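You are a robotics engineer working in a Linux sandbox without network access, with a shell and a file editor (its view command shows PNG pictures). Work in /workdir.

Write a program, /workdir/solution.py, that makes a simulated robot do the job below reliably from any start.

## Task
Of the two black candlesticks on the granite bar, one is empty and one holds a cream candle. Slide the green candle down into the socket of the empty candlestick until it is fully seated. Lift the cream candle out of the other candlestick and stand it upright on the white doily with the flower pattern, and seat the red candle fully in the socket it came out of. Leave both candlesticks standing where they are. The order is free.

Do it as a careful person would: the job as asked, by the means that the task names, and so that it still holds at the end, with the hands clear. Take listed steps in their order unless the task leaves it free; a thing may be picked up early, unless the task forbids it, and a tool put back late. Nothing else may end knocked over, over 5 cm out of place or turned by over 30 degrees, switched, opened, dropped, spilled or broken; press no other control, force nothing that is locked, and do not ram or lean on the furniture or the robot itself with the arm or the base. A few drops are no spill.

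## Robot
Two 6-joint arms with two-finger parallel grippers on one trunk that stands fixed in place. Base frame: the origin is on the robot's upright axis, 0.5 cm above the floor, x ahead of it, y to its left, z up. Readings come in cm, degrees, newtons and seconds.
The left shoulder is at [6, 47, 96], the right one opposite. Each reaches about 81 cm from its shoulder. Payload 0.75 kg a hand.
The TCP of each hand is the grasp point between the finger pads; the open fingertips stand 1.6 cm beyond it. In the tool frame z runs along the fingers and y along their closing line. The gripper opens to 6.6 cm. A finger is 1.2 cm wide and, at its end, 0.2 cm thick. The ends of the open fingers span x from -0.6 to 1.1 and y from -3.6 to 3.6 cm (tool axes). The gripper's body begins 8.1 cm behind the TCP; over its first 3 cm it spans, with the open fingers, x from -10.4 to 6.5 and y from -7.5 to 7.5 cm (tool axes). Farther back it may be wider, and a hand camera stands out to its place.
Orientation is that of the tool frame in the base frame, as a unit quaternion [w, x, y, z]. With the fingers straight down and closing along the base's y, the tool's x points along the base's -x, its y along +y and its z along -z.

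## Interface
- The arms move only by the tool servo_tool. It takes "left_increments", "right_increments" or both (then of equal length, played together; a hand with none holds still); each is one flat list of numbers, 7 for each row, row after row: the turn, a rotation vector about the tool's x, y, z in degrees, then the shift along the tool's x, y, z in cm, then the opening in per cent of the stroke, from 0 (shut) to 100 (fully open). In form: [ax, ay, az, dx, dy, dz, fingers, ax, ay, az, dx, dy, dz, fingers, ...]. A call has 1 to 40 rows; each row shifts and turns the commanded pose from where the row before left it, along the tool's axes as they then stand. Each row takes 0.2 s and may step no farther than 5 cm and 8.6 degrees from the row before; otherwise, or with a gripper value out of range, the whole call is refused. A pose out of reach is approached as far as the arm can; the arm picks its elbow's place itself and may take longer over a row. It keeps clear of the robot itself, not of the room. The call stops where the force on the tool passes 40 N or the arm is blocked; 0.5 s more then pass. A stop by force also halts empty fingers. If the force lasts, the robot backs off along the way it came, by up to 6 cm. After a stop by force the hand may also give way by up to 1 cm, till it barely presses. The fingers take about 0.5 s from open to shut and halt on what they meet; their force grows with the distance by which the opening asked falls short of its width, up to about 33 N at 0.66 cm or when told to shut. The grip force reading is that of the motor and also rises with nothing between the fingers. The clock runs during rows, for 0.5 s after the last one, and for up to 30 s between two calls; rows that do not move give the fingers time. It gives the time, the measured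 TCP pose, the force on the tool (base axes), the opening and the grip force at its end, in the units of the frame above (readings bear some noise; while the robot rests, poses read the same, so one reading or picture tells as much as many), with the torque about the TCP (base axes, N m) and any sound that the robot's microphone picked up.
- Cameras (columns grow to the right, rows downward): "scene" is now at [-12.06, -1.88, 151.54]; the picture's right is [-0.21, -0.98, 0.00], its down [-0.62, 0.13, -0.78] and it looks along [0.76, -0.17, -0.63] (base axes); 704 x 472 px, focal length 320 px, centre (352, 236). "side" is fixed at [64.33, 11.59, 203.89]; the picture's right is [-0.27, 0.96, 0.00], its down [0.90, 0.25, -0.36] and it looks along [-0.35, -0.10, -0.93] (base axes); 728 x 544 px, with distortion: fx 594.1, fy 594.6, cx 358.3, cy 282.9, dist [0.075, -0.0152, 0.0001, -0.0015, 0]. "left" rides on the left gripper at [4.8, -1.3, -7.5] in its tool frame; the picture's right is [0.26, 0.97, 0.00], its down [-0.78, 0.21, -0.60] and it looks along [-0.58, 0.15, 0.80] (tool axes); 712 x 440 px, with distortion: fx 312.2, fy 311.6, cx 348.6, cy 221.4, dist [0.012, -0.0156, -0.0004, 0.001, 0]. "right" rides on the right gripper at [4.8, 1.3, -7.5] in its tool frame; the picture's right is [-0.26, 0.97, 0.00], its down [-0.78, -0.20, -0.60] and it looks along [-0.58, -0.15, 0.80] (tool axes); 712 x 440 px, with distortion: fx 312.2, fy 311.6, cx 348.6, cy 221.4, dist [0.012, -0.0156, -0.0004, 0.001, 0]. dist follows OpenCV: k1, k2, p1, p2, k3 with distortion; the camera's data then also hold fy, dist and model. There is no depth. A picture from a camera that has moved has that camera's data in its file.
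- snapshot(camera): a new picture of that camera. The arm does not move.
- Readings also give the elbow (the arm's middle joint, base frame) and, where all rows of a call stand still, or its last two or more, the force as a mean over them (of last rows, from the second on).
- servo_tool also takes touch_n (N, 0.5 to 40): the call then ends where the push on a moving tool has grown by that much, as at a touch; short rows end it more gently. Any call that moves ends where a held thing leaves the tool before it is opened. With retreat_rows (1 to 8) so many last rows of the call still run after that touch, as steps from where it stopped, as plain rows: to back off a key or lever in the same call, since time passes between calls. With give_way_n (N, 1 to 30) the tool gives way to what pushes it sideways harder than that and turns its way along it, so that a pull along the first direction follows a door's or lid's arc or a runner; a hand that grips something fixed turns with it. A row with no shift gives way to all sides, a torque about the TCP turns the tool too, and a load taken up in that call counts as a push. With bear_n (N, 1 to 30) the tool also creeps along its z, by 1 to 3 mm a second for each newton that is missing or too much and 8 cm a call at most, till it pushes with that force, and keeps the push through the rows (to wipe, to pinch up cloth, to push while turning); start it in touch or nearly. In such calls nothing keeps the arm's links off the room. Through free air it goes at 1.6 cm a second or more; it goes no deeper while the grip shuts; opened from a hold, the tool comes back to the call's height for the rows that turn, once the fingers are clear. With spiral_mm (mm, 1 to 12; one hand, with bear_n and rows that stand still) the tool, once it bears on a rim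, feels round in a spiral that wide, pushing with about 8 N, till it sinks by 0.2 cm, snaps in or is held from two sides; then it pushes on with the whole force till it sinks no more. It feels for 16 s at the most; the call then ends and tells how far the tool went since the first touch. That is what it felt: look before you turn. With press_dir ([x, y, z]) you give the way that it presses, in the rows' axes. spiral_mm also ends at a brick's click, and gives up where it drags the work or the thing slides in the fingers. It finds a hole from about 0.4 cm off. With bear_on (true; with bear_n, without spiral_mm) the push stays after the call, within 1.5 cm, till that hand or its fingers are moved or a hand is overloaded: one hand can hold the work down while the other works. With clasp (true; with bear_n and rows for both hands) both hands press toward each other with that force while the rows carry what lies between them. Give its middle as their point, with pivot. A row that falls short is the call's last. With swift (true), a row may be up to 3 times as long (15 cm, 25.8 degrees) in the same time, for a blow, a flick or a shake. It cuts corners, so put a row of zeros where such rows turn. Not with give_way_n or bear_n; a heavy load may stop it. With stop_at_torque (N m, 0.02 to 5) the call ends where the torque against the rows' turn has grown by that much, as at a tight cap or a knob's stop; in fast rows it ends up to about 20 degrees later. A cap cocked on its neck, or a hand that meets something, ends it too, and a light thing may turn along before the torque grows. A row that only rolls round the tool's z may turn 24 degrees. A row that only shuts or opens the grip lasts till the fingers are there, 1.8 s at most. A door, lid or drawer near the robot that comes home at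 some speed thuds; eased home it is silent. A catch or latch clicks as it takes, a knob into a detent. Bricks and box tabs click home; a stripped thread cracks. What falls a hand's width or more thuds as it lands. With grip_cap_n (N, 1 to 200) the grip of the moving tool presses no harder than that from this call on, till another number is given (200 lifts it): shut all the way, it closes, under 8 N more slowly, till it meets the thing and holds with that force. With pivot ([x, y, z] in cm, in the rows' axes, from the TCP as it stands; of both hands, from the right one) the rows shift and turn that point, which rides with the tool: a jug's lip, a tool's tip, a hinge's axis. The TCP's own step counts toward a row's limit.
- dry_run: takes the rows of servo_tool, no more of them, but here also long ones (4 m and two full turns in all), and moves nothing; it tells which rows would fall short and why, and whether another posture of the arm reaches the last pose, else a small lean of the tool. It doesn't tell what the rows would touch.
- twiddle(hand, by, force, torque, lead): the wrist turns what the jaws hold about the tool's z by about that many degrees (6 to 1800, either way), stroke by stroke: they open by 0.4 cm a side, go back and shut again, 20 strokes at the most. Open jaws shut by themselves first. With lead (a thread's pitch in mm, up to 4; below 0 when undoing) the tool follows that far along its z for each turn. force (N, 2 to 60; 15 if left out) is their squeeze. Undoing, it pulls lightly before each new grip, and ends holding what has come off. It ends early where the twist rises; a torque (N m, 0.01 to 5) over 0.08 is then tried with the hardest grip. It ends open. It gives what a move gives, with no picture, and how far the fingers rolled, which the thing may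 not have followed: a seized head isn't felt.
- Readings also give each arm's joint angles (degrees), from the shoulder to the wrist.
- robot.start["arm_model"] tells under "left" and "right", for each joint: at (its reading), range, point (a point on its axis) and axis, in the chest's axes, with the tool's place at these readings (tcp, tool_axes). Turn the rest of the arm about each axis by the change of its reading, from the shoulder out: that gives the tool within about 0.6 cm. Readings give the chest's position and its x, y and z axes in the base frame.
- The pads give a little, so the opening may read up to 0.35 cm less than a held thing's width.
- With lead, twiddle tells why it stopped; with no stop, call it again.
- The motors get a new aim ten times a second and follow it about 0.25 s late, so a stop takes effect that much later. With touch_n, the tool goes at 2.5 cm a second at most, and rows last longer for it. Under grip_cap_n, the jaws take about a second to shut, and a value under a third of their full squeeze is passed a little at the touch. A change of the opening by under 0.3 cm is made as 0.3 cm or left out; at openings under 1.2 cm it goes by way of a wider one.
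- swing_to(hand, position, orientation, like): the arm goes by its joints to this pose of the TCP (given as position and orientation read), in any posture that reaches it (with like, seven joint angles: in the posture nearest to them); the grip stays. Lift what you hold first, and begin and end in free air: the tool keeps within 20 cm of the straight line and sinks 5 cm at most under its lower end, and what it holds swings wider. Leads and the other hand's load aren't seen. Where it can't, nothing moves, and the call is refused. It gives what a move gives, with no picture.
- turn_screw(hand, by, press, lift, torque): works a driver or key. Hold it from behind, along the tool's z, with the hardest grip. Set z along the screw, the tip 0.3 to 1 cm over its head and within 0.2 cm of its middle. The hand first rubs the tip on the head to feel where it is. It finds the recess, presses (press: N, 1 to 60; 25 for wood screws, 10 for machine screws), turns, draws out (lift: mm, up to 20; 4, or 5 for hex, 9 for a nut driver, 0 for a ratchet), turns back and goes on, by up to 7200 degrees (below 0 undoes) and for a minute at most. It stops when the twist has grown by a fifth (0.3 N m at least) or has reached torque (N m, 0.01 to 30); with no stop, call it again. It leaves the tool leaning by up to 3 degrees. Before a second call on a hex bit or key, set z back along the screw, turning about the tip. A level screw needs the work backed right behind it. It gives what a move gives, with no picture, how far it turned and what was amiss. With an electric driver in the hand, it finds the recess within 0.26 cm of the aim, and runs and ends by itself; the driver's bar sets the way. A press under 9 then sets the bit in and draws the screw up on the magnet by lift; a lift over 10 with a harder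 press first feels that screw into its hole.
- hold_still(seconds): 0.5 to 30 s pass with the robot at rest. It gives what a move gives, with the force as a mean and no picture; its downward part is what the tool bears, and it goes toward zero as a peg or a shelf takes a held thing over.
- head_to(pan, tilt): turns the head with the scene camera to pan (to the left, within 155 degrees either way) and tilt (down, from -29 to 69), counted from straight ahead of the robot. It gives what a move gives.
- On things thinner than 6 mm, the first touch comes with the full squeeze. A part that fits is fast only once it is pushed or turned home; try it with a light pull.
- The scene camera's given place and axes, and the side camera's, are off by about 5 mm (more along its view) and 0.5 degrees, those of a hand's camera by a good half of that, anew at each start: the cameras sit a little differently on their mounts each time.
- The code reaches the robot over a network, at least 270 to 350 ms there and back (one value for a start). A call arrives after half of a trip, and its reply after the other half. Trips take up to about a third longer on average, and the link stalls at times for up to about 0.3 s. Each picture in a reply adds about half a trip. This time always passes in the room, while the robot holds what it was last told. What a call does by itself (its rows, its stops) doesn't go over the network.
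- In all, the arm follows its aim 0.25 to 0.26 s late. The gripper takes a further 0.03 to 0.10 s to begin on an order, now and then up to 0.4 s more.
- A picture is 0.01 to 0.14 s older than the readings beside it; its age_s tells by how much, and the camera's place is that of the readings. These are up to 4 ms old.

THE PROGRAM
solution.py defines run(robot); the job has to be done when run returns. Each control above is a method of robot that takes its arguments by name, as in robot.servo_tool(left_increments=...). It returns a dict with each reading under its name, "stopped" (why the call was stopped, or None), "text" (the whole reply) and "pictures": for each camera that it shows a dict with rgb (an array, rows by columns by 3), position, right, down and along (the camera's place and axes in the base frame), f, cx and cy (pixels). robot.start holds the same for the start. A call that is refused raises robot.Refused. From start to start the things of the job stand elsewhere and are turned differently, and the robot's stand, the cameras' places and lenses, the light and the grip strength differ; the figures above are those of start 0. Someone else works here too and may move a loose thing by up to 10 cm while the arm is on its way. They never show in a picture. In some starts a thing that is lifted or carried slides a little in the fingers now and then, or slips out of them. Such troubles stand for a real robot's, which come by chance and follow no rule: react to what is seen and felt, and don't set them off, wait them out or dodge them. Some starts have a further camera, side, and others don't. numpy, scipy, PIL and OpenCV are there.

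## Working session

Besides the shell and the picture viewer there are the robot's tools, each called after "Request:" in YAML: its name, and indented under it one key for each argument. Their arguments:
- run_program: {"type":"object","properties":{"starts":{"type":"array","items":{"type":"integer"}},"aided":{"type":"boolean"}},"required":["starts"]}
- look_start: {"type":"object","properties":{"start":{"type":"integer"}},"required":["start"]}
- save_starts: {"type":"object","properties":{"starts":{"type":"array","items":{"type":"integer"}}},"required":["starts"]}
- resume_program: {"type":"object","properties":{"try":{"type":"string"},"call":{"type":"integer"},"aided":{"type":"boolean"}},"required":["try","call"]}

Start 0 reads:
clock: 0.0
left_position: [30.01, 47.08, 115.73]
left_orientation: [-0.004, 0.0, 1.0, 0.0]
left_wrist_force: [0.0, 0.1, -0.2]
left_wrist_torque: [0.04, 0.01, -0.01]
left_grip_width: 6.61
left_finger_force: 0.2
left_joint angles: [-0.2, -19.3, 0.0, 91.0, 0.0, 108.9, -0.2]
left_elbow: [1.7, 47.01, 126.29]
right_position: [30.05, -46.97, 115.79]
right_orientation: [-0.004, 0.002, 1.0, 0.001]
right_wrist_force: [0.2, -0.2, -0.3]
right_wrist_torque: [0.03, 0.02, -0.01]
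right_grip_width: 6.61
right_finger_force: 0.1
right_joint angles: [0.0, -19.2, 0.0, 90.9, 0.1, 108.9, 0.1]
right_elbow: [1.7, -47.0, 126.3]
chest position: [0.0, -0.0, 96.0]
chest axes: [[1.0, 0.0, 0.0], [0.0, 1.0, 0.0], [0.0, 0.0, 1.0]]
head pan, tilt: [-12.3, 39.1]
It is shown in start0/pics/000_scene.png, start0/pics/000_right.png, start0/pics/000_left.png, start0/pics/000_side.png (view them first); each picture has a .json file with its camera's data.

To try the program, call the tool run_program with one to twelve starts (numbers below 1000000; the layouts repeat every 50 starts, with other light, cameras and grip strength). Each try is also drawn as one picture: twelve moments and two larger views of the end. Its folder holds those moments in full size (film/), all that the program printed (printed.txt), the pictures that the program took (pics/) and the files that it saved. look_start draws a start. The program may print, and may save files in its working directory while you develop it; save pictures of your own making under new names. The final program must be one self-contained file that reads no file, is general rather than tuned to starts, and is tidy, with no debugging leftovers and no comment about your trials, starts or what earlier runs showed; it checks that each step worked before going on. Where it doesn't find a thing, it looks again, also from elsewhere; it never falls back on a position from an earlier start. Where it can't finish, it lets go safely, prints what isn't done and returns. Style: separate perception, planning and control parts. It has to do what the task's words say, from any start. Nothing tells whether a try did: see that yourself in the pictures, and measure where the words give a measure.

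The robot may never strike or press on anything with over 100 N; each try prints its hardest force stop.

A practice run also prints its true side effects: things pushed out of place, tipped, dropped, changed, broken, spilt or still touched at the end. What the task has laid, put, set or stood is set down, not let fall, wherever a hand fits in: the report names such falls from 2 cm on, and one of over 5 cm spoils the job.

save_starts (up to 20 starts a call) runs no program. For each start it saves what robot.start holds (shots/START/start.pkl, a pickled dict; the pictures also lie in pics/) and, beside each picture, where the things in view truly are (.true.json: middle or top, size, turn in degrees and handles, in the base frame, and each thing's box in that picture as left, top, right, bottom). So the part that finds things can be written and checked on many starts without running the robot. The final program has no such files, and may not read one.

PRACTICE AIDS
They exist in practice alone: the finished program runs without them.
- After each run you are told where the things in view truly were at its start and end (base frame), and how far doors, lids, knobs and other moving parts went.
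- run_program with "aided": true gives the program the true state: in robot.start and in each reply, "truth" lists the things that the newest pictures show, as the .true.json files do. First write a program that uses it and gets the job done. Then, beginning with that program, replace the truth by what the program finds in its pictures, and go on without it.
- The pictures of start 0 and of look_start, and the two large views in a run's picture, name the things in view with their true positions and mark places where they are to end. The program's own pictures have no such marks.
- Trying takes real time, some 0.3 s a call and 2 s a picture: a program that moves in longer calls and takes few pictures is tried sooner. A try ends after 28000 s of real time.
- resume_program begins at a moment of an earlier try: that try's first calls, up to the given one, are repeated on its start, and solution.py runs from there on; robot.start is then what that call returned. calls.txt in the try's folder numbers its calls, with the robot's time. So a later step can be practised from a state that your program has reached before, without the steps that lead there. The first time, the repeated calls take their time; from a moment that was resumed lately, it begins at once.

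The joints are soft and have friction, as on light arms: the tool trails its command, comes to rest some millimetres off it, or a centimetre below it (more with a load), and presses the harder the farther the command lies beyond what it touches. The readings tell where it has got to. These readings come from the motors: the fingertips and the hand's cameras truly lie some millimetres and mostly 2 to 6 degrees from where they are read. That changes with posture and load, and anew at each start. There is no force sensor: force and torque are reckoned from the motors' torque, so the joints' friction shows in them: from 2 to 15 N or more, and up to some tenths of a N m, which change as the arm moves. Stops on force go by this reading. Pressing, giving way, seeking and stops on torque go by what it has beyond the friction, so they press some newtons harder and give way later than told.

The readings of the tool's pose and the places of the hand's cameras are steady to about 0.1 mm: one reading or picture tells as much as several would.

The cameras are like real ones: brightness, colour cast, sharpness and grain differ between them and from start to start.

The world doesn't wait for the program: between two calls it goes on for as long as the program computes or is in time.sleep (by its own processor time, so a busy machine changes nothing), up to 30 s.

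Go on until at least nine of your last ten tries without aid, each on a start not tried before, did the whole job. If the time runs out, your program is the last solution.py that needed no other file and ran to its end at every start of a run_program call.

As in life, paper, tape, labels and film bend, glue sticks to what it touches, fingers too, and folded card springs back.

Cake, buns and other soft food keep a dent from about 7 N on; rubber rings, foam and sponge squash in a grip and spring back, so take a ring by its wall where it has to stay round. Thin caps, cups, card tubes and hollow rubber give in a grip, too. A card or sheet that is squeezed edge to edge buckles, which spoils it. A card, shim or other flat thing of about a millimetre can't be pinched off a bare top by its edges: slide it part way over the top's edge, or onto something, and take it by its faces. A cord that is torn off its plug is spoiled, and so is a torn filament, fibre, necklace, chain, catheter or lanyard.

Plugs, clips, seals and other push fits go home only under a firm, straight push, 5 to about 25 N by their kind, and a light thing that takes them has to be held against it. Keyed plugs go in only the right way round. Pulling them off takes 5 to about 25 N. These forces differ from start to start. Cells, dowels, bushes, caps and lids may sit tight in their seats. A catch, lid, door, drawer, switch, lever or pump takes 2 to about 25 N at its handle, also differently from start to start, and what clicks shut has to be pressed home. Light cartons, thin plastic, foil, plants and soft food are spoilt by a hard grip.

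```bash
cd /workdir; ls -laR . | head -50; cat start0/pics/*.json; nproc; free -g; python3 -c "import cv2, scipy, numpy; print(cv2.__version__, scipy.__version__, numpy.__version__)"
```

```text
.:
total 16
drwxr-xr-x  4 agent agent 4096 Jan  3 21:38 .
drwxr-xr-x 22 root  root  4096 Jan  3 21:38 ..
drwxr-xr-x  2 agent agent 4096 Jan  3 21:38 pics
drwxr-xr-x  3 agent agent 4096 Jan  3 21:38 start0

./pics:
total 8
drwxr-xr-x 2 agent agent 4096 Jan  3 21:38 .
drwxr-xr-x 4 agent agent 4096 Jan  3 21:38 ..

./start0:
total 12
drwxr-xr-x 3 agent agent 4096 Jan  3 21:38 .
drwxr-xr-x 4 agent agent 4096 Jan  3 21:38 ..
drwxr-xr-x 2 agent agent 4096 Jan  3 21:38 pics

./start0/pics:
total 2144
drwxr-xr-x 2 agent agent   4096 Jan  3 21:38 .
drwxr-xr-x 3 agent agent   4096 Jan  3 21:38 ..
-rw-r--r-- 1 agent agent    272 Jan  1  1970 000_left.json
-rw-r--r-- 1 agent agent 451016 Jan  1  1970 000_left.png
-rw-r--r-- 1 agent agent    275 Jan  1  1970 000_right.json
-rw-r--r-- 1 agent agent 422548 Jan  1  1970 000_right.png
-rw-r--r-- 1 agent agent    197 Jan  1  1970 000_scene.json
-rw-r--r-- 1 agent agent 617670 Jan  1  1970 000_scene.png
-rw-r--r-- 1 agent agent    272 Jan  1  1970 000_side.json
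-rw-r--r-- 1 agent agent 668987 Jan  1  1970 000_side.png
{"position": [25.28, 45.76, 123.23], "right": [-0.2562, 0.9667, 0.0011], "down": [0.7806, 0.2061, 0.5901], "along": [0.5702, 0.152, -0.8074], "f": 312.2, "cx": 348.6, "cy": 221.4, "fy": 311.6, "dist": [0.012, -0.0156, -0.0004, 0.001, 0], "model": "radial", "age_s": 0.045}{"position": [25.41, -45.75, 123.32], "right": [0.2592, 0.9658, -0.0016], "down": [0.7794, -0.2081, 0.591], "along": [0.5704, -0.1544, -0.8068], "f": 312.2, "cx": 348.6, "cy": 221.4, "fy": 311.6, "dist": [0.012, -0.0156, -0.0004, 0.001, 0], "model": "radial", "age_s": 0.037}{"position": [-12.06, -1.88, 151.54], "right": [-0.2132, -0.977, 0.0], "down": [-0.6156, 0.1343, -0.7765], "along": [0.7587, -0.1655, -0.6301], "f": 319.8, "cx": 352.0, "cy": 236.0, "age_s": 0.048}{"position": [64.33, 11.59, 203.89], "right": [-0.2658, 0.964, 0.0], "down": [0.8976, 0.2475, -0.3648], "along": [-0.3517, -0.097, -0.9311], "f": 594.1, "cx": 358.3, "cy": 282.9, "fy": 594.6, "dist": [0.075, -0.0152, 0.0001, -0.0015, 0], "model": "radial", "age_s": 0.088}2
               total        used        free      shared  buff/cache   available
Mem:               3           0           3           0           0           3
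Swap:              0           0           0
4.12.0 1.16.1 2.3.5
```

View /workdir/start0/pics/000_scene.png

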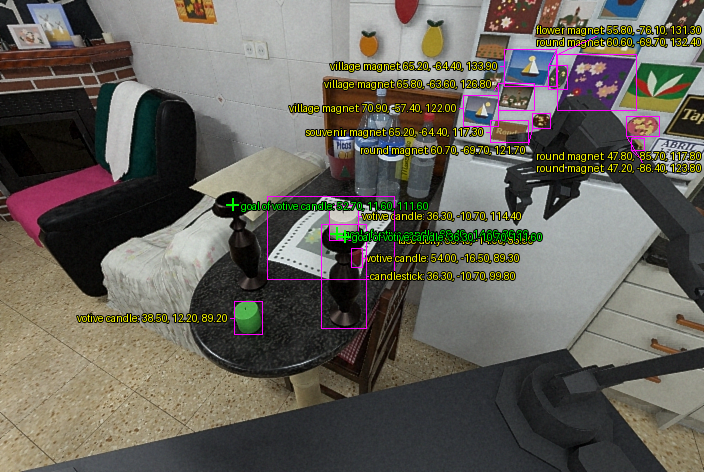

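View /workdir/start0/pics/000_right.png

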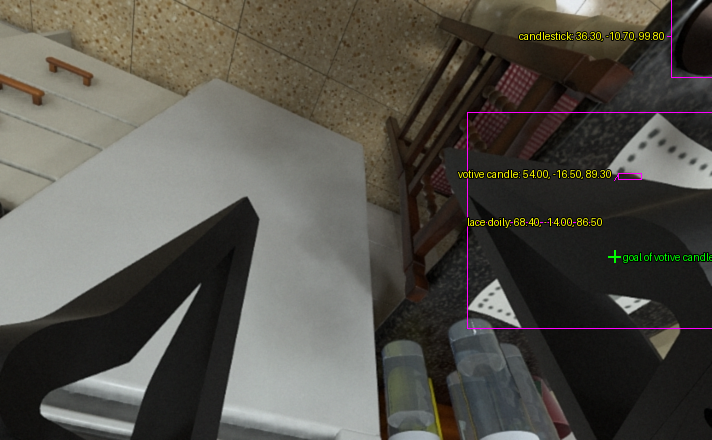

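View /workdir/start0/pics/000_left.png

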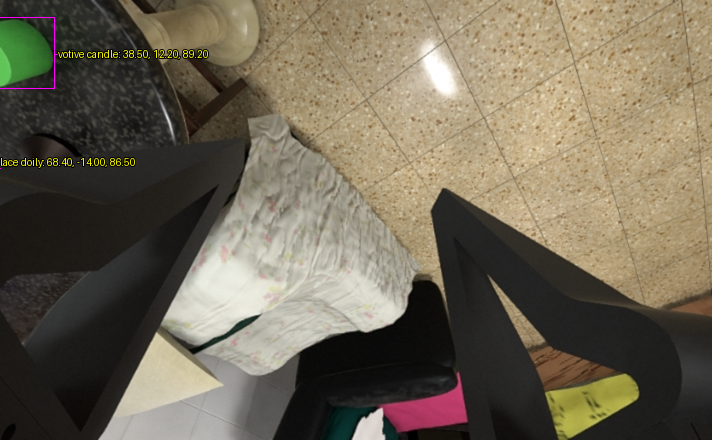

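View /workdir/start0/pics/000_side.png

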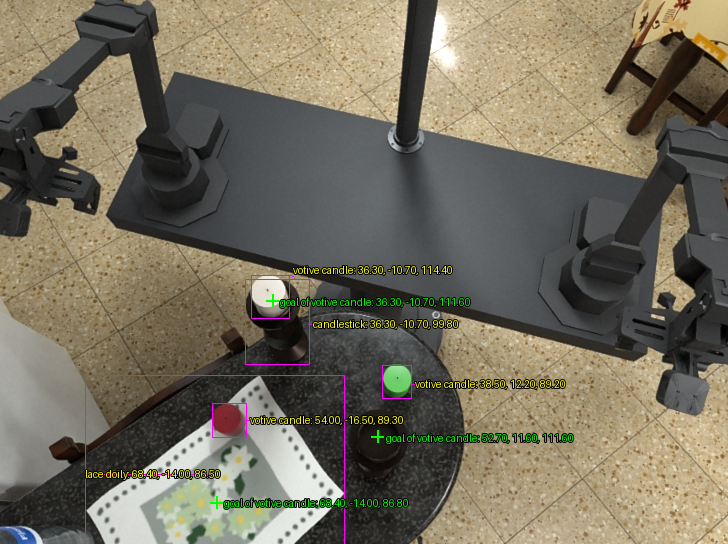

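Request:
save_starts:
  starts: [0,1,2,3,4,5,6,7,8,9,10,11,12,13,14,15,16,17,18,19]

```text
shots/0: start.pkl, pics/000_scene.true.json, pics/000_right.true.json, pics/000_left.true.json, pics/000_side.true.json
shots/1: start.pkl, pics/000_scene.true.json, pics/000_right.true.json, pics/000_left.true.json, pics/000_side.true.json
shots/2: start.pkl, pics/000_scene.true.json, pics/000_right.true.json, pics/000_left.true.json, pics/000_side.true.json
shots/3: start.pkl, pics/000_scene.true.json, pics/000_right.true.json, pics/000_left.true.json, pics/000_side.true.json
shots/4: start.pkl, pics/000_scene.true.json, pics/000_right.true.json, pics/000_left.true.json, pics/000_side.true.json
shots/5: start.pkl, pics/000_scene.true.json, pics/000_right.true.json, pics/000_left.true.json, pics/000_side.true.json
shots/6: start.pkl, pics/000_scene.true.json, pics/000_right.true.json, pics/000_left.true.json, pics/000_side.true.json
shots/7: start.pkl, pics/000_scene.true.json, pics/000_right.true.json, pics/000_left.true.json, pics/000_side.true.json
shots/8: start.pkl, pics/000_scene.true.json, pics/000_right.true.json, pics/000_left.true.json, pics/000_side.true.json
shots/9: start.pkl, pics/000_scene.true.json, pics/000_right.true.json, pics/000_left.true.json, pics/000_side.true.json
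shots/10: start.pkl, pics/000_scene.true.json, pics/000_right.true.json, pics/000_left.true.json, pics/000_side.true.json
shots/11: start.pkl, pics/000_scene.true.json, pics/000_right.true.json, pics/000_left.true.json, pics/000_side.true.json
shots/12: start.pkl, pics/000_scene.true.json, pics/000_right.true.json, pics/000_left.true.json, pics/000_side.true.json
shots/13: start.pkl, pics/000_scene.true.json, pics/000_right.true.json, pics/000_left.true.json, pics/000_side.true.json
shots/14: start.pkl, pics/000_scene.true.json, pics/000_right.true.json, pics/000_left.true.json, pics/000_side.true.json
shots/15: start.pkl, pics/000_scene.true.json, pics/000_right.true.json, pics/000_left.true.json, pics/000_side.true.json
shots/16: start.pkl, pics/000_scene.true.json, pics/000_right.true.json, pics/000_left.true.json, pics/000_side.true.json
shots/17: start.pkl, pics/000_scene.true.json, pics/000_right.true.json, pics/000_left.true.json, pics/000_side.true.json
shots/18: start.pkl, pics/000_scene.true.json, pics/000_right.true.json, pics/000_left.true.json, pics/000_side.true.json
shots/19: start.pkl, pics/000_scene.true.json, pics/000_right.true.json, pics/000_left.true.json, pics/000_side.true.json
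```

```bash
cd /workdir; ls -R shots/0; cat shots/0/pics/000_scene.true.json; echo; cat shots/0/pics/000_side.true.json; python3 -c "
import pickle
s=pickle.load(open('shots/0/start.pkl','rb'))
for k,v in s.items():
    if k=='pictures':
        for c,p in v.items(): print(c,{a:(b if a!='rgb' else b.shape) for a,b in p.items()})
    else: print(k,':',v)
"
```

```text
shots/0:
pics
start.pkl

shots/0/pics:
000_left.json
000_left.png
000_left.true.json
000_right.json
000_right.png
000_right.true.json
000_scene.json
000_scene.png
000_scene.true.json
000_side.json
000_side.png
000_side.true.json
{"time_s": 0.0, "things": [{"name": "votive candle", "centre": [38.5, 12.2, 89.2], "size": [5.4, 5.4, 5.5], "yaw": -164.0, "tilt": 0, "foot_top_z": [86.5, 92.0], "box": [234, 301, 262, 334]}, {"name": "candlestick socket", "top": [52.7, 11.6, 111.6], "size": [6.0, 6.0], "yaw": 58.0}, {"name": "votive candle", "centre": [36.3, -10.7, 114.4], "size": [5.4, 5.4, 5.5], "yaw": 125.0, "tilt": 0, "foot_top_z": [111.7, 117.2], "box": [329, 205, 358, 240]}, {"name": "lace doily", "centre": [68.4, -14.0, 86.5], "corners": [[91.9, -13.9, 86.5], [60.6, 7.9, 86.5], [43.9, -14.4, 86.5], [75.2, -36.2, 86.6]], "top_z": 86.7, "own_corners": [[43.9, -14.4, 86.5], [75.2, -36.2, 86.6], [91.9, -13.9, 86.5], [60.6, 7.9, 86.5]], "lies_open": 1.0, "box": [267, 196, 394, 279]}, {"name": "votive candle", "centre": [54.0, -16.5, 89.3], "size": [5.4, 5.4, 5.5], "yaw": -39.0, "tilt": 0, "foot_top_z": [86.5, 92.1], "box": [351, 248, 362, 267]}, {"name": "candlestick socket", "top": [36.3, -10.7, 111.6], "size": [6.0, 6.0], "yaw": 125.0}, {"name": "round magnet", "centre": [60.7, -69.7, 121.7], "size": [4.2, 3.7, 0.8], "yaw": -129.0, "tilt": 90, "foot_top_z": [119.9, 123.6], "box": [532, 113, 550, 128]}, {"name":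 "souvenir magnet", "centre": [65.2, -64.4, 117.3], "size": [8.5, 5.4, 0.4], "yaw": -129.0, "tilt": 90, "foot_top_z": [114.5, 120.0], "box": [490, 120, 528, 142]}, {"name": "candlestick", "centre": [36.3, -10.7, 99.8], "size": [9.0, 9.0, 26.6], "yaw": 125.0, "tilt": 0, "foot_top_z": [86.5, 113.1], "box": [321, 224, 366, 328]}, {"name": "village magnet", "centre": [65.8, -63.6, 126.8], "size": [7.4, 5.9, 0.4], "yaw": -129.0, "tilt": 90, "foot_top_z": [123.9, 129.8], "box": [498, 83, 534, 110]}, {"name": "round magnet", "centre": [60.6, -69.7, 132.4], "size": [3.8, 5.3, 0.8], "yaw": -129.0, "tilt": 90, "foot_top_z": [129.7, 135.0], "box": [548, 65, 567, 89]}, {"name": "flower magnet", "centre": [55.8, -76.1, 131.3], "size": [11.6, 12.4, 0.4], "yaw": -129.0, "tilt": 90, "foot_top_z": [125.1, 137.6], "box": [557, 54, 636, 110]}, {"name": "village magnet", "centre": [70.9, -57.4, 122.0], "size": [8.1, 7.4, 0.4], "yaw": -129.0, "tilt": 90, "foot_top_z": [118.3, 125.7], "box": [463, 95, 498, 126]}, {"name": "round magnet", "centre": [47.8, -85.7, 117.8], "size": [7.7, 5.6, 0.8], "yaw": -129.0, "tilt": 90, "foot_top_z": [115.1, 120.6], "box": [631, 138, 644, 150]}, {"name": "village magnet", "centre": [65.2, -64.4, 133.9], "size": [9.6, 7.4, 0.4], "yaw": -129.0, "tilt": 90, "foot_top_z": [130.2, 137.6], "box": [504, 49, 556, 86]}, {"name": "round magnet", "centre": [47.2, -86.4, 123.8], "size": [6.0, 4.6, 0.8], "yaw": -129.0, "tilt": 90, "foot_top_z": [121.5, 126.1], "box": [626, 116, 659, 136]}]}
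{"time_s": 0.0, "things": [{"name": "votive candle", "centre": [38.5, 12.2, 89.2], "size": [5.4, 5.4, 5.5], "yaw": -164.0, "tilt": 0, "foot_top_z": [86.5, 92.0], "box": [382, 365, 411, 398]}, {"name": "candlestick socket", "top": [52.7, 11.6, 111.6], "size": [6.0, 6.0], "yaw": 58.0}, {"name": "votive candle", "centre": [36.3, -10.7, 114.4], "size": [5.4, 5.4, 5.5], "yaw": 125.0, "tilt": 0, "foot_top_z": [111.7, 117.2], "box": [251, 275, 289, 318]}, {"name": "lace doily", "centre": [68.4, -14.0, 86.5], "corners": [[91.9, -13.9, 86.5], [60.6, 7.9, 86.5], [43.9, -14.4, 86.5], [75.2, -36.2, 86.6]], "top_z": 86.7, "own_corners": [[43.9, -14.4, 86.5], [75.2, -36.2, 86.6], [91.9, -13.9, 86.5], [60.6, 7.9, 86.5]], "lies_open": 1.0, "box": [85, 375, 344, 572]}, {"name": "votive candle", "centre": [54.0, -16.5, 89.3], "size": [5.4, 5.4, 5.5], "yaw": -39.0, "tilt": 0, "foot_top_z": [86.5, 92.1], "box": [212, 403, 246, 437]}, {"name": "candlestick socket", "top": [36.3, -10.7, 111.6], "size": [6.0, 6.0], "yaw": 125.0}, {"name": "round magnet", "centre": [60.7, -69.7, 121.7], "size": [4.2, 3.7, 0.8], "yaw": -129.0, "tilt": 90, "foot_top_z": [119.9, 123.6]}, {"name": "souvenir magnet", "centre": [65.2, -64.4, 117.3], "size": [8.5, 5.4, 0.4], "yaw": -129.0, "tilt": 90, "foot_top_z": [114.5, 120.0]}, {"name": "candlestick", "centre": [36.3, -10.7, 99.8], "size": [9.0, 9.0, 26.6], "yaw": 125.0, "tilt": 0, "foot_top_z": [86.5, 113.1], "box": [245, 279, 309, 364]}, {"name": "village magnet", "centre": [65.8, -63.6, 126.8], "size": [7.4, 5.9, 0.4], "yaw": -129.0, "tilt": 90, "foot_top_z": [123.9, 129.8]}, {"name": "round magnet", "centre": [60.6, -69.7, 132.4], "size": [3.8, 5.3, 0.8], "yaw": -129.0, "tilt": 90, "foot_top_z": [129.7, 135.0]}, {"name": "flower magnet", "centre": [55.8, -76.1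, 131.3], "size": [11.6, 12.4, 0.4], "yaw": -129.0, "tilt": 90, "foot_top_z": [125.1, 137.6]}, {"name": "village magnet", "centre": [70.9, -57.4, 122.0], "size": [8.1, 7.4, 0.4], "yaw": -129.0, "tilt": 90, "foot_top_z": [118.3, 125.7]}, {"name": "round magnet", "centre": [47.8, -85.7, 117.8], "size": [7.7, 5.6, 0.8], "yaw": -129.0, "tilt": 90, "foot_top_z": [115.1, 120.6]}, {"name": "village magnet", "centre": [65.2, -64.4, 133.9], "size": [9.6, 7.4, 0.4], "yaw": -129.0, "tilt": 90, "foot_top_z": [130.2, 137.6]}, {"name": "round magnet", "centre": [47.2, -86.4, 123.8], "size": [6.0, 4.6, 0.8], "yaw": -129.0, "tilt": 90, "foot_top_z": [121.5, 126.1]}]}stopped : None
text : clock: 0.0
left_position: [30.01, 47.08, 115.73]
left_orientation: [-0.004, 0.0, 1.0, 0.0]
left_wrist_force: [0.0, 0.1, -0.2]
left_wrist_torque: [0.04, 0.01, -0.01]
left_grip_width: 6.61
left_finger_force: 0.2
left_joint angles: [-0.2, -19.3, 0.0, 91.0, 0.0, 108.9, -0.2]
left_elbow: [1.7, 47.01, 126.29]
right_position: [30.05, -46.97, 115.79]
right_orientation: [-0.004, 0.002, 1.0, 0.001]
right_wrist_force: [0.2, -0.2, -0.3]
right_wrist_torque: [0.03, 0.02, -0.01]
right_grip_width: 6.61
right_finger_force: 0.1
right_joint angles: [0.0, -19.2, 0.0, 90.9, 0.1, 108.9, 0.1]
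right_elbow: [1.7, -47.0, 126.3]
chest position: [0.0, -0.0, 96.0]
chest axes: [[1.0, 0.0, 0.0], [0.0, 1.0, 0.0], [0.0, 0.0, 1.0]]
head pan, tilt: [-12.3, 39.1]
clock : 0.0
left_position : [30.01, 47.08, 115.73]
left_orientation : [-0.004, 0.0, 1.0, 0.0]
left_wrist_force : [0.0, 0.1, -0.2]
left_wrist_torque : [0.04, 0.01, -0.01]
left_grip_width : 6.61
left_finger_force : 0.2
left_joint angles : [-0.2, -19.3, 0.0, 91.0, 0.0, 108.9, -0.2]
left_elbow : [1.7, 47.01, 126.29]
right_position : [30.05, -46.97, 115.79]
right_orientation : [-0.004, 0.002, 1.0, 0.001]
right_wrist_force : [0.2, -0.2, -0.3]
right_wrist_torque : [0.03, 0.02, -0.01]
right_grip_width : 6.61
right_finger_force : 0.1
right_joint angles : [0.0, -19.2, 0.0, 90.9, 0.1, 108.9, 0.1]
right_elbow : [1.7, -47.0, 126.3]
chest position : [0.0, -0.0, 96.0]
chest axes : [[1.0, 0.0, 0.0], [0.0, 1.0, 0.0], [0.0, 0.0, 1.0]]
head pan, tilt : [-12.3, 39.1]
scene {'position': array([-12.06,  -1.88, 151.54]), 'right': array([-0.2132, -0.977 ,  0.    ]), 'down': array([-0.6156,  0.1343, -0.7765]), 'along': array([ 0.7587, -0.1655, -0.6301]), 'f': 319.8, 'cx': 352.0, 'cy': 236.0, 'age_s': 0.048, 'rgb': (472, 704, 3)}
right {'position': array([ 25.41, -45.75, 123.32]), 'right': array([ 0.2592,  0.9658, -0.0016]), 'down': array([ 0.7794, -0.2081,  0.591 ]), 'along': array([ 0.5704, -0.1544, -0.8068]), 'f': 312.2, 'cx': 348.6, 'cy': 221.4, 'fy': 311.6, 'dist': array([ 0.012 , -0.0156, -0.0004,  0.001 ,  0.    ]), 'model': 'radial', 'age_s': 0.037, 'rgb': (440, 712, 3)}
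left {'position': array([ 25.28,  45.76, 123.23]), 'right': array([-0.2562,  0.9667,  0.0011]), 'down': array([0.7806, 0.2061, 0.5901]), 'along': array([ 0.5702,  0.152 , -0.8074]), 'f': 312.2, 'cx': 348.6, 'cy': 221.4, 'fy': 311.6, 'dist': array([ 0.012 , -0.0156, -0.0004,  0.001 ,  0.    ]), 'model': 'radial', 'age_s': 0.045, 'rgb': (440, 712, 3)}
side {'position': array([ 64.33,  11.59, 203.89]), 'right': array([-0.2658,  0.964 ,  0.    ]), 'down': array([ 0.8976,  0.2475, -0.3648]), 'along': array([-0.3517, -0.097 , -0.9311]), 'f': 594.1, 'cx': 358.3, 'cy': 282.9, 'fy': 594.6, 'dist': array([ 0.075 , -0.0152,  0.0001, -0.0015,  0.    ]), 'model': 'radial', 'age_s': 0.088, 'rgb': (544, 728, 3)}
arm_model : {'left': {'at': [-0.16, -19.29, 0.0, 90.99, -0.01, 108.85, -0.16], 'range': [[-175.0, 175.0], [-104.0, 70.0], [0.0, 0.0], [2.0, 178.0], [-175.0, 175.0], [-105.0, 126.0], [-175.0, 175.0]], 'point': [[6.0, 47.0, -4.8], [6.0, 47.0, 0.0], [6.0, 47.0, 0.0], [1.71, 46.99, 30.28], [20.7, 47.04, 36.56], [30.2, 47.07, 39.7], [30.09, 47.07, 29.23]], 'axis': [[0.0, 0.0, -1.0], [-0.0027, 1.0, 0.0], [0.0, 0.0, 0.0], [-0.0027, 1.0, 0.0], [-0.9494, -0.0026, -0.3139], [-0.0028, 1.0, 0.0002], [0.0098, -0.0002, 1.0]], 'slides': [False, False, False, False, False, False, False], 'tcp': [30.01, 47.07, 19.73], 'tool_axes': [[-1.0, -0.0008, 0.009], [-0.0008, 1.0, 0.0002], [-0.009, 0.0002, -1.0]]}, 'right': {'at': [-0.02, -19.23, 0.0, 90.86, 0.1, 108.88, 0.12], 'range': [[-175.0, 175.0], [-104.0, 70.0], [0.0, 0.0], [2.0, 178.0], [-175.0, 175.0], [-105.0, 126.0], [-175.0, 175.0]], 'point': [[6.0, -47.0, -4.81], [6.0, -47.0, 0.0], [6.0, -47.0, 0.0], [1.74, -47.0, 30.29], [20.72, -47.0, 36.59], [30.21, -47.01, 39.74], [30.12, -46.99, 29.27]], 'axis': [[0.0, 0.0, 1.0], [0.0003, 1.0, 0.0], [0.0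, 0.0, 0.0], [0.0003, 1.0, 0.0], [0.9491, -0.0003, 0.3151], [-0.0003, 1.0, 0.0016], [-0.0089, 0.0016, -1.0]], 'slides': [False, False, False, False, False, False, False], 'tcp': [30.04, -46.97, 19.77], 'tool_axes': [[-1.0, 0.0027, 0.0081], [0.0027, 1.0, 0.0016], [-0.0081, 0.0016, -1.0]]}}
```

Request:
save_starts:
  starts: [20,21,22,23,24,25,26,27,28,29,30,31,32,33,34,35,36,37,38,39]

```text
shots/20: start.pkl, pics/000_scene.true.json, pics/000_right.true.json, pics/000_left.true.json, pics/000_side.true.json
shots/21: start.pkl, pics/000_scene.true.json, pics/000_right.true.json, pics/000_left.true.json, pics/000_side.true.json
shots/22: start.pkl, pics/000_scene.true.json, pics/000_right.true.json, pics/000_left.true.json, pics/000_side.true.json
shots/23: start.pkl, pics/000_scene.true.json, pics/000_right.true.json, pics/000_left.true.json, pics/000_side.true.json
shots/24: start.pkl, pics/000_scene.true.json, pics/000_right.true.json, pics/000_left.true.json, pics/000_side.true.json
shots/25: start.pkl, pics/000_scene.true.json, pics/000_right.true.json, pics/000_left.true.json, pics/000_side.true.json
shots/26: start.pkl, pics/000_scene.true.json, pics/000_right.true.json, pics/000_left.true.json, pics/000_side.true.json
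shots/27: start.pkl, pics/000_scene.true.json, pics/000_right.true.json, pics/000_left.true.json, pics/000_side.true.json
shots/28: start.pkl, pics/000_scene.true.json, pics/000_right.true.json, pics/000_left.true.json, pics/000_side.true.json
shots/29: start.pkl, pics/000_scene.true.json, pics/000_right.true.json, pics/000_left.true.json, pics/000_side.true.json
shots/30: start.pkl, pics/000_scene.true.json, pics/000_right.true.json, pics/000_left.true.json, pics/000_side.true.json
shots/31: start.pkl, pics/000_scene.true.json, pics/000_right.true.json, pics/000_left.true.json, pics/000_side.true.json
shots/32: start.pkl, pics/000_scene.true.json, pics/000_right.true.json, pics/000_left.true.json, pics/000_side.true.json
shots/33: start.pkl, pics/000_scene.true.json, pics/000_right.true.json, pics/000_left.true.json, pics/000_side.true.json
shots/34: start.pkl, pics/000_scene.true.json, pics/000_right.true.json, pics/000_left.true.json, pics/000_side.true.json
shots/35: start.pkl, pics/000_scene.true.json, pics/000_right.true.json, pics/000_left.true.json, pics/000_side.true.json
shots/36: start.pkl, pics/000_scene.true.json, pics/000_right.true.json, pics/000_left.true.json, pics/000_side.true.json
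shots/37: start.pkl, pics/000_scene.true.json, pics/000_right.true.json, pics/000_left.true.json, pics/000_side.true.json
shots/38: start.pkl, pics/000_scene.true.json, pics/000_right.true.json, pics/000_left.true.json, pics/000_side.true.json
shots/39: start.pkl, pics/000_scene.true.json, pics/000_right.true.json, pics/000_left.true.json, pics/000_side.true.json
```

```bash
cd /workdir; mkdir -p dev; cat > dev/summ.py <<'E'
import json,pickle,glob,numpy as np
for s in range(40):
    st=pickle.load(open(f'shots/{s}/start.pkl','rb'))
    th={}
    for f in glob.glob(f'shots/{s}/pics/*.true.json'):
        for t in json.load(open(f))['things']:
            th[(t['name'],tuple(t.get('centre',t.get('top'))))]=t
    print(s,list(st['pictures']),st['head pan, tilt'],st['pictures']['scene']['position'],st['pictures']['scene']['f'],st['pictures']['scene']['rgb'].shape,st['chest position'],st['left_position'],st['pictures']['left']['f'],st['pictures']['left']['rgb'].shape)
    for (n,c),t in th.items():
        if 'magnet' in n and n!='flower magnet': continue
        print('    ',n,c,t.get('size'),t.get('foot_top_z'),t.get('corners',''), t.get('yaw') if 'magnet' in n else '')
E
python3 dev/summ.py | head -150
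```

```text
0 ['scene', 'right', 'left', 'side'] [-12.3, 39.1] [-12.06  -1.88 151.54] 319.8 (472, 704, 3) [0.0, -0.0, 96.0] [30.01, 47.08, 115.73] 312.2 (440, 712, 3)
     votive candle (38.5, 12.2, 89.2) [5.4, 5.4, 5.5] [86.5, 92.0]  
     candlestick socket (52.7, 11.6, 111.6) [6.0, 6.0] None  
     votive candle (36.3, -10.7, 114.4) [5.4, 5.4, 5.5] [111.7, 117.2]  
     lace doily (68.4, -14.0, 86.5) None None [[91.9, -13.9, 86.5], [60.6, 7.9, 86.5], [43.9, -14.4, 86.5], [75.2, -36.2, 86.6]] 
     votive candle (54.0, -16.5, 89.3) [5.4, 5.4, 5.5] [86.5, 92.1]  
     candlestick socket (36.3, -10.7, 111.6) [6.0, 6.0] None  
     candlestick (36.3, -10.7, 99.8) [9.0, 9.0, 26.6] [86.5, 113.1]  
     flower magnet (55.8, -76.1, 131.3) [11.6, 12.4, 0.4] [125.1, 137.6]  -129.0
1 ['scene', 'right', 'left', 'side'] [8.3, 37.7] [-11.87   1.28 151.75] 318.1 (472, 704, 3) [-0.0, -0.0, 96.0] [30.0, 47.0, 115.75] 312.2 (440, 712, 3)
     votive candle (49.2, -5.9, 90.2) [5.4, 5.4, 5.5] [87.4, 92.9]  
     candlestick socket (51.0, 11.1, 112.6) [6.0, 6.0] None  
     votive candle (44.2, -15.7, 115.4) [5.4, 5.4, 5.5] [112.6, 118.1]  
     lace doily (70.9, -21.8, 87.5) None None [[94.4, -21.7, 87.5], [63.1, 0.1, 87.5], [46.4, -22.2, 87.5], [77.8, -44.0, 87.6]] 
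     votive candle (56.5, -24.3, 90.2) [5.4, 5.4, 5.5] [87.5, 93.0]  
     candlestick socket (44.2, -15.7, 112.6) [6.0, 6.0] None  
     candlestick (44.2, -15.7, 100.7) [9.0, 9.0, 26.6] [87.4, 114.0]  
     candlestick (51.0, 11.1, 100.7) [9.0, 9.0, 26.6] [87.4, 114.0]  
2 ['scene', 'right', 'left', 'side'] [12.9, 31.6] [-11.65   2.06 152.72] 318.9 (472, 704, 3) [0.0, -0.0, 96.01] [30.05, 47.05, 115.8] 312.2 (440, 712, 3)
     votive candle (45.2, 6.6, 88.9) [5.4, 5.4, 5.5] [86.1, 91.6]  
     candlestick socket (57.9, 16.3, 111.3) [6.0, 6.0] None  
     votive candle (43.9, -8.9, 114.1) [5.4, 5.4, 5.5] [111.3, 116.8]  
     lace doily (70.3, -16.1, 86.2) None None [[93.8, -17.0, 86.2], [63.4, 6.1, 86.2], [45.8, -15.6, 86.2], [76.2, -38.6, 86.3]] 
     votive candle (55.8, -18.0, 88.9) [5.4, 5.4, 5.5] [86.2, 91.7]  
     candlestick socket (43.9, -8.9, 111.3) [6.0, 6.0] None  
     candlestick (43.9, -8.9, 99.4) [9.0, 9.0, 26.6] [86.1, 112.7]  
3 ['scene', 'right', 'left', 'side'] [5.1, 31.5] [-11.45   0.82 152.75] 335.9 (472, 704, 3) [0.0, -0.0, 96.01] [30.07, 46.95, 115.75] 312.2 (440, 712, 3)
     votive candle (45.8, 2.3, 89.3) [5.4, 5.4, 5.5] [86.6, 92.1]  
     candlestick socket (56.0, 12.0, 111.7) [6.0, 6.0] None  
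     votive candle (35.2, -2.5, 114.5) [5.4, 5.4, 5.5] [111.8, 117.3]  
     lace doily (65.7, -16.8, 86.6) None None [[89.0, -19.6, 86.6], [60.7, 5.9, 86.6], [41.3, -14.2, 86.6], [69.7, -39.7, 86.7]] 
     votive candle (51.1, -17.4, 89.4) [5.4, 5.4, 5.5] [86.6, 92.1]  
     candlestick socket (35.2, -2.5, 111.7) [6.0, 6.0] None  
     freezer door (47.6, -79.0, 138.3) None None  
4 ['scene', 'right', 'left', 'side'] [9.8, 44.9] [-12.43   1.43 150.67] 330.1 (472, 704, 3) [-0.0, -0.0, 96.01] [30.04, 47.0, 115.79] 312.2 (440, 712, 3)
     votive candle (34.4, 0.7, 90.3) [5.4, 5.4, 5.5] [87.6, 93.1]  
     candlestick socket (48.4, 4.9, 112.7) [6.0, 6.0] None  
     votive candle (35.8, -9.7, 115.5) [5.4, 5.4, 5.5] [112.8, 118.3]  
     lace doily (64.2, -21.3, 87.6) None None [[87.2, -26.3, 87.6], [61.3, 1.7, 87.6], [40.1, -16.5, 87.6], [66.0, -44.5, 87.7]] 
     votive candle (49.6, -20.6, 90.4) [5.4, 5.4, 5.5] [87.6, 93.2]  
     candlestick socket (35.8, -9.7, 112.7) [6.0, 6.0] None  
     candlestick (35.8, -9.7, 100.9) [9.0, 9.0, 26.6] [87.6, 114.2]  
     freezer door (40.3, -81.6, 139.3) None None  
     lid (72.8, -45.7, 121.4) [3.2, 3.2, 1.6] [120.6, 122.2]  
     water bottle (72.8, -45.7, 104.7) [8.6, 8.6, 34.3] [87.6, 121.9]  
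5 ['scene', 'right', 'left', 'side'] [-20.5, 51.0] [-13.36  -2.75 149.81] 277.7 (472, 704, 3) [-0.01, -0.01, 95.98] [30.04, 47.05, 115.78] 312.2 (440, 712, 3)
     votive candle (34.9, 1.7, 89.3) [5.4, 5.4, 5.5] [86.6, 92.1]  
     candlestick socket (53.2, 0.6, 111.7) [6.0, 6.0] None  
     votive candle (36.3, -7.9, 114.5) [5.4, 5.4, 5.5] [111.8, 117.3]  
     lace doily (50.9, -31.1, 86.6) None None [[67.7, -47.6, 86.7], [60.8, -10.1, 86.7], [33.2, -14.1, 86.7], [40.1, -51.7, 86.7]] 
     votive candle (39.0, -22.7, 89.4) [5.4, 5.4, 5.5] [86.6, 92.2]  
     candlestick socket (36.3, -7.9, 111.7) [6.0, 6.0] None  
     lid (45.2, -56.2, 120.4) [3.2, 3.2, 1.6] [119.6, 121.2]  
     water bottle (45.2, -56.2, 103.7) [8.6, 8.6, 34.3] [86.6, 120.9]  
     lid (38.5, -69.0, 115.9) [3.2, 3.2, 1.6] [115.1, 116.7]  
     lid (56.0, -59.1, 118.9) [3.2, 3.2, 1.6] [118.1, 119.7]  
     water bottle (38.5, -69.0, 101.5) [8.6, 8.6, 29.8] [86.6, 116.4]  
6 ['scene', 'right', 'left', 'side'] [0.2, 45.4] [-1.235e+01  4.000e-02  1.506e+02] 266.9 (472, 704, 3) [-0.01, 0.01, 96.03] [30.06, 47.06, 115.77] 312.2 (440, 712, 3)
     votive candle (45.8, 15.5, 89.8) [5.4, 5.4, 5.5] [87.0, 92.5]  
     candlestick socket (55.0, 8.8, 112.2) [6.0, 6.0] None  
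     votive candle (34.4, 2.9, 115.0) [5.4, 5.4, 5.5] [112.2, 117.7]  
     lace doily (67.4, -13.0, 87.1) None None [[90.5, -17.0, 87.1], [63.5, 9.9, 87.1], [43.2, -9.2, 87.1], [70.2, -36.1, 87.2]] 
     votive candle (52.8, -13.0, 89.9) [5.4, 5.4, 5.5] [87.1, 92.6]  
     candlestick socket (34.4, 2.9, 112.2) [6.0, 6.0] None  
     flower magnet (44.2, -71.9, 117.1) [15.1, 6.1, 0.4] [114.0, 120.1]  -139.0
     flower magnet (44.1, -72.0, 131.9) [11.6, 12.4, 0.4] [125.7, 138.1]  -139.0
     freezer door (46.1, -74.2, 138.8) None None  
7 ['scene', 'right', 'left', 'side'] [-1.3, 47.9] [-12.57  -0.18 150.23] 268.4 (472, 704, 3) [0.02, 0.0, 96.01] [30.02, 47.04, 115.75] 312.2 (440, 712, 3)
     votive candle (29.0, 7.1, 89.0) [5.4, 5.4, 5.5] [86.2, 91.7]  
     candlestick socket (56.1, 19.2, 111.4) [6.0, 6.0] None  
     votive candle (37.5, -1.8, 114.2) [5.4, 5.4, 5.5] [111.4, 116.9]  
     lace doily (65.6, -12.2, 86.3) None None [[88.9, -15.3, 86.3], [60.9, 10.6, 86.3], [41.2, -9.2, 86.3], [69.3, -35.1, 86.4]] 
     votive candle (51.0, -12.6, 89.0) [5.4, 5.4, 5.5] [86.3, 91.8]  
     candlestick socket (37.5, -1.8, 111.4) [6.0, 6.0] None  
     flower magnet (44.5, -71.9, 116.3) [15.1, 6.1, 0.4] [113.2, 119.3]  -137.0
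     flower magnet (44.5, -71.9, 131.1) [11.6, 12.4, 0.4] [124.9, 137.3]  -137.0
     freezer door (46.5, -74.1, 137.9) None None  
8 ['scene', 'right', 'left', 'side'] [8.9, 46.3] [-12.53   1.28 150.46] 333.4 (472, 704, 3) [-0.0, 0.0, 96.0] [30.0, 47.0, 115.76] 312.2 (440, 712, 3)
     votive candle (33.1, 12.4, 89.2) [5.4, 5.4, 5.5] [86.4, 91.9]  
     candlestick socket (47.8, 12.5, 111.6) [6.0, 6.0] None  
     votive candle (38.7, -2.8, 114.4) [5.4, 5.4, 5.5] [111.6, 117.1]  
     lace doily (65.0, -10.4, 86.5) None None [[88.5, -11.6, 86.5], [58.5, 11.9, 86.5], [40.5, -9.5, 86.5], [70.6, -33.0, 86.6]] 
     votive candle (50.5, -12.1, 89.2) [5.4, 5.4, 5.5] [86.5, 92.0]  
     candlestick socket (38.7, -2.8, 111.6) [6.0, 6.0] None  
     freezer door (51.1, -73.7, 138.1) None None  
     candlestick (47.8, 12.5, 99.7) [9.0, 9.0, 26.6] [86.4, 113.0]  
9 ['scene', 'right', 'left', 'side'] [8.9, 36.8] [-11.82   1.39 151.9 ] 346.0 (472, 704, 3) [0.02, 0.01, 96.0] [30.01, 46.96, 115.76] 312.2 (440, 712, 3)
     votive candle (37.3, 21.6, 90.7) [5.4, 5.4, 5.5] [88.0, 93.5]  
     candlestick socket (42.8, 13.6, 113.1) [6.0, 6.0] None  
     votive candle (35.1, 1.2, 115.9) [5.4, 5.4, 5.5] [113.2, 118.7]  
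     lace doily (59.8, -10.6, 88.0) None None [[82.8, -15.6, 88.0], [57.0, 12.5, 88.0], [35.8, -5.7, 88.0], [61.7, -33.8, 88.1]] 
     votive candle (45.3, -9.9, 90.8) [5.4, 5.4, 5.5] [88.0, 93.5]  
     candlestick socket (35.1, 1.2, 113.1) [6.0, 6.0] None  
     flower magnet (34.1, -68.4, 118.0) [15.1, 6.1, 0.4] [115.0, 121.0]  -141.0
     freezer door (35.9, -70.8, 139.7) None None  
     candlestick (42.8, 13.6, 101.3) [9.0, 9.0, 26.6] [88.0, 114.6]  
     lid (69.6, -49.3, 117.3) [3.2, 3.2, 1.6] [116.5, 118.1]  
     lid (68.4, -34.9, 121.8) [3.2, 3.2, 1.6] [121.0, 122.6]  
     water bottle (68.4, -34.9, 105.1) [8.6, 8.6, 34.3] [88.0, 122.3]  
     water bottle (69.6, -49.3, 102.9) [8.6, 8.6, 29.8] [88.0, 117.8]  
10 ['scene', 'right', 'left', 'side'] [7.9, 44.9] [-12.39   1.15 150.66] 308.9 (472, 704, 3) [-0.0, 0.0, 95.99] [30.02, 47.07, 115.79] 312.2 (440, 712, 3)
     votive candle (28.1, 6.9, 90.0) [5.4, 5.4, 5.5] [87.2, 92.7]  
     candlestick socket (43.2, 18.8, 112.4) [6.0, 6.0] None  
     votive candle (31.7, -7.8, 115.2) [5.4, 5.4, 5.5] [112.4, 117.9]  
     lace doily (63.5, -13.9, 87.3) None None [[87.0, -14.2, 87.3], [56.0, 8.1, 87.3], [39.0, -14.0, 87.3], [70.0, -36.3, 87.4]] 
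     votive candle (49.1, -16.2, 90.1) [5.4, 5.4, 5.5] [87.3, 92.8]  
     candlestick socket (31.7, -7.8, 112.4) [6.0, 6.0] None  
     candlestick (43.2, 18.8, 100.5) [9.0, 9.0, 26.6] [87.2, 113.8]  
     candlestick (31.7, -7.8, 100.5) [9.0, 9.0, 26.6] [87.2, 113.9]  
     freezer door (52.2, -77.7, 139.0) None None  
11 ['scene', 'right', 'left', 'side'] [-17.4, 38.7] [-12.24  -2.65 151.61] 269.2 (472, 704, 3) [0.02, -0.02, 96.0] [30.03, 47.02, 115.81] 312.2 (440, 712, 3)
     votive candle (36.5, 4.8, 90.4) [5.4, 5.4, 5.5] [87.6, 93.1]  
     candlestick socket (49.5, 9.4, 112.8) [6.0, 6.0] None  
     votive candle (36.1, -8.5, 115.6) [5.4, 5.4, 5.5] [112.8, 118.3]  
     lace doily (69.3, -16.2, 87.7) None None [[92.8, -17.6, 87.7], [62.9, 6.1, 87.7], [44.8, -15.1, 87.7], [74.7, -38.8, 87.8]] 
     votive candle (54.8, -17.8, 90.4) [5.4, 5.4, 5.5] [87.7, 93.2]  
     candlestick socket (36.1, -8.5, 112.8) [6.0, 6.0] None  
     flower magnet (52.7, -77.4, 132.5) [11.6, 12.4, 0.4] [126.3, 138.7]  -133.0
     candlestick (36.1, -8.5, 100.9) [9.0, 9.0, 26.6] [87.6, 114.2]  
12 ['scene', 'right', 'left', 'side'] [14.2, 47.8] [-12.82   1.99 150.24] 323.6 (472, 704, 3) [0.01, 0.0, 96.0] [30.02, 47.01, 115.71] 312.2 (440, 712, 3)
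     votive candle (38.7, 3.7, 90.6) [5.4, 5.4, 5.5] [87.8, 93.3]  
     candlestick socket (46.8, 10.5, 112.9) [6.0, 6.0] None  
     votive candle (36.7, -8.3, 115.8) [5.4, 5.4, 5.5] [113.0, 118.5]  
     lace doily (67.0, -17.0, 87.9) None None [[90.5, -18.7, 87.9], [60.9, 5.4, 87.9], [42.6, -15.6, 87.9], [72.2, -39.7, 88.0]] 
     votive candle (52.5, -18.4, 90.6) [5.4, 5.4, 5.5] [87.9, 93.4]  
     candlestick socket (36.7, -8.3, 112.9) [6.0, 6.0] None  
     candlestick (36.7, -8.3, 101.1) [9.0, 9.0, 26.6] [87.8, 114.4]  
     candlestick (46.8, 10.5, 101.1) [9.0, 9.0, 26.6] [87.8, 114.4]  
13 ['scene', 'right', 'left', 'side'] [-6.3, 46.1] [-12.46  -0.91 150.5 ] 294.0 (472, 704, 3) [-0.01, 0.0, 96.01] [29.99, 47.04, 115.76] 312.2 (440, 712, 3)
     votive candle (30.2, -1.6, 90.2) [5.4, 5.4, 5.5] [87.5, 93.0]  
     candlestick socket (40.9, 7.6, 112.6) [6.0, 6.0] None  
     votive candle (37.2, -11.2, 115.4) [5.4, 5.4, 5.5] [112.7, 118.2]  
     lace doily (62.0, -22.9, 87.5) None None [[85.0, -27.9, 87.5], [59.1, 0.1, 87.5], [37.9, -18.1, 87.5], [63.9, -46.1, 87.6]] 
     votive candle (47.4, -22.2, 90.3) [5.4, 5.4, 5.5] [87.5, 93.1]  
     candlestick socket (37.2, -11.2, 112.6) [6.0, 6.0] None  
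     flower magnet (36.3, -80.8, 117.5) [15.1, 6.1, 0.4] [114.5, 120.6]  -141.0
     flower magnet (36.5, -80.6, 123.4) [10.3, 4.4, 0.4] [121.2, 125.5]  -141.0
     flower magnet (36.3, -80.8, 132.3) [11.6, 12.4, 0.4] [126.1, 138.6]  -141.0
14 ['scene', 'right', 'left', 'side'] [7.6, 44.3] [-12.33   1.12 150.76] 331.2 (472, 704, 3) [-0.0, 0.01, 95.99] [30.03, 46.96, 115.74] 312.2 (440, 712, 3)
     votive candle (40.7, 10.7, 89.5) [5.4, 5.4, 5.5] [86.7, 92.2]  
     candlestick socket (52.9, 11.3, 111.9) [6.0, 6.0] None  
     votive candle (41.0, -10.5, 114.7) [5.4, 5.4, 5.5] [111.9, 117.4]  
     lace doily (70.1, -17.0, 86.8) None None [[93.6, -17.1, 86.8], [62.4, 4.9, 86.8], [45.6, -17.3, 86.8], [76.8, -39.3, 86.9]] 
     votive candle (55.7, -19.4, 89.5) [5.4, 5.4, 5.5] [86.8, 92.3]  
     candlestick socket (41.0, -10.5, 111.9) [6.0, 6.0] None  
     candlestick (41.0, -10.5, 100.0) [9.0, 9.0, 26.6] [86.7, 113.3]  
15 ['scene', 'right', 'left', 'side'] [-29.7, 43.5] [-13.31  -4.22 150.87] 315.8 (472, 704, 3) [-0.0, -0.0, 96.0] [29.98, 47.07, 115.79] 312.2 (440, 712, 3)
     votive candle (36.9, 4.1, 89.5) [5.4, 5.4, 5.5] [86.8, 92.3]  
     candlestick socket (56.9, -2.9, 111.9) [6.0, 6.0] None  
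     votive candle (37.5, -6.8, 114.7) [5.4, 5.4, 5.5] [112.0, 117.5]  Traceback (most recent call last):
  File "/workdir/dev/summ.py", line 8, in <module>
    print(s,list(st['pictures']),st['head pan, tilt'],st['pictures']['scene']['position'],st['pictures']['scene']['f'],st['pictures']['scene']['rgb'].shape,st['chest position'],st['left_position'],st['pictures']['left']['f'],st['pictures']['left']['rgb'].shape)
    ~~~~~^^^^^^^^^^^^^^^^^^^^^^^^^^^^^^^^^^^^^^^^^^^^^^^^^^^^^^^^^^^^^^^^^^^^^^^^^^^^^^^^^^^^^^^^^^^^^^^^^^^^^^^^^^^^^^^^^^^^^^^^^^^^^^^^^^^^^^^^^^^^^^^^^^^^^^^^^^^^^^^^^^^^^^^^^^^^^^^^^^^^^^^^^^^^^^^^^^^^^^^^^^^^^^^^^^^^^^^^^^^^^^^^^^^^^^^^^^^^^^^^^^^^^^^^^^^^
BrokenPipeError: [Errno 32] Broken pipe
```

```bash
cd /workdir; cat > dev/mont.py <<'E'
import pickle,numpy as np,cv2,sys
def mont(ims,cols,w,h):
    ims=[cv2.resize(i,(w,h),interpolation=cv2.INTER_AREA) for i in ims]
    while len(ims)%cols: ims.append(np.zeros_like(ims[0]))
    return np.vstack([np.hstack(ims[i:i+cols]) for i in range(0,len(ims),cols)])
if __name__=='__main__':
    ims=[]
    for s in range(12):
        st=pickle.load(open(f'shots/{s}/start.pkl','rb'))
        im=st['pictures']['scene']['rgb'][:,:,::-1].copy()
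        cv2.putText(im,str(s),(10,30),0,1,(0,255,255),2)
        ims.append(im)
    cv2.imwrite('dev/m.png',mont(ims,3,620,416))
E
python3 dev/mont.py
```

```text
(no output)
```

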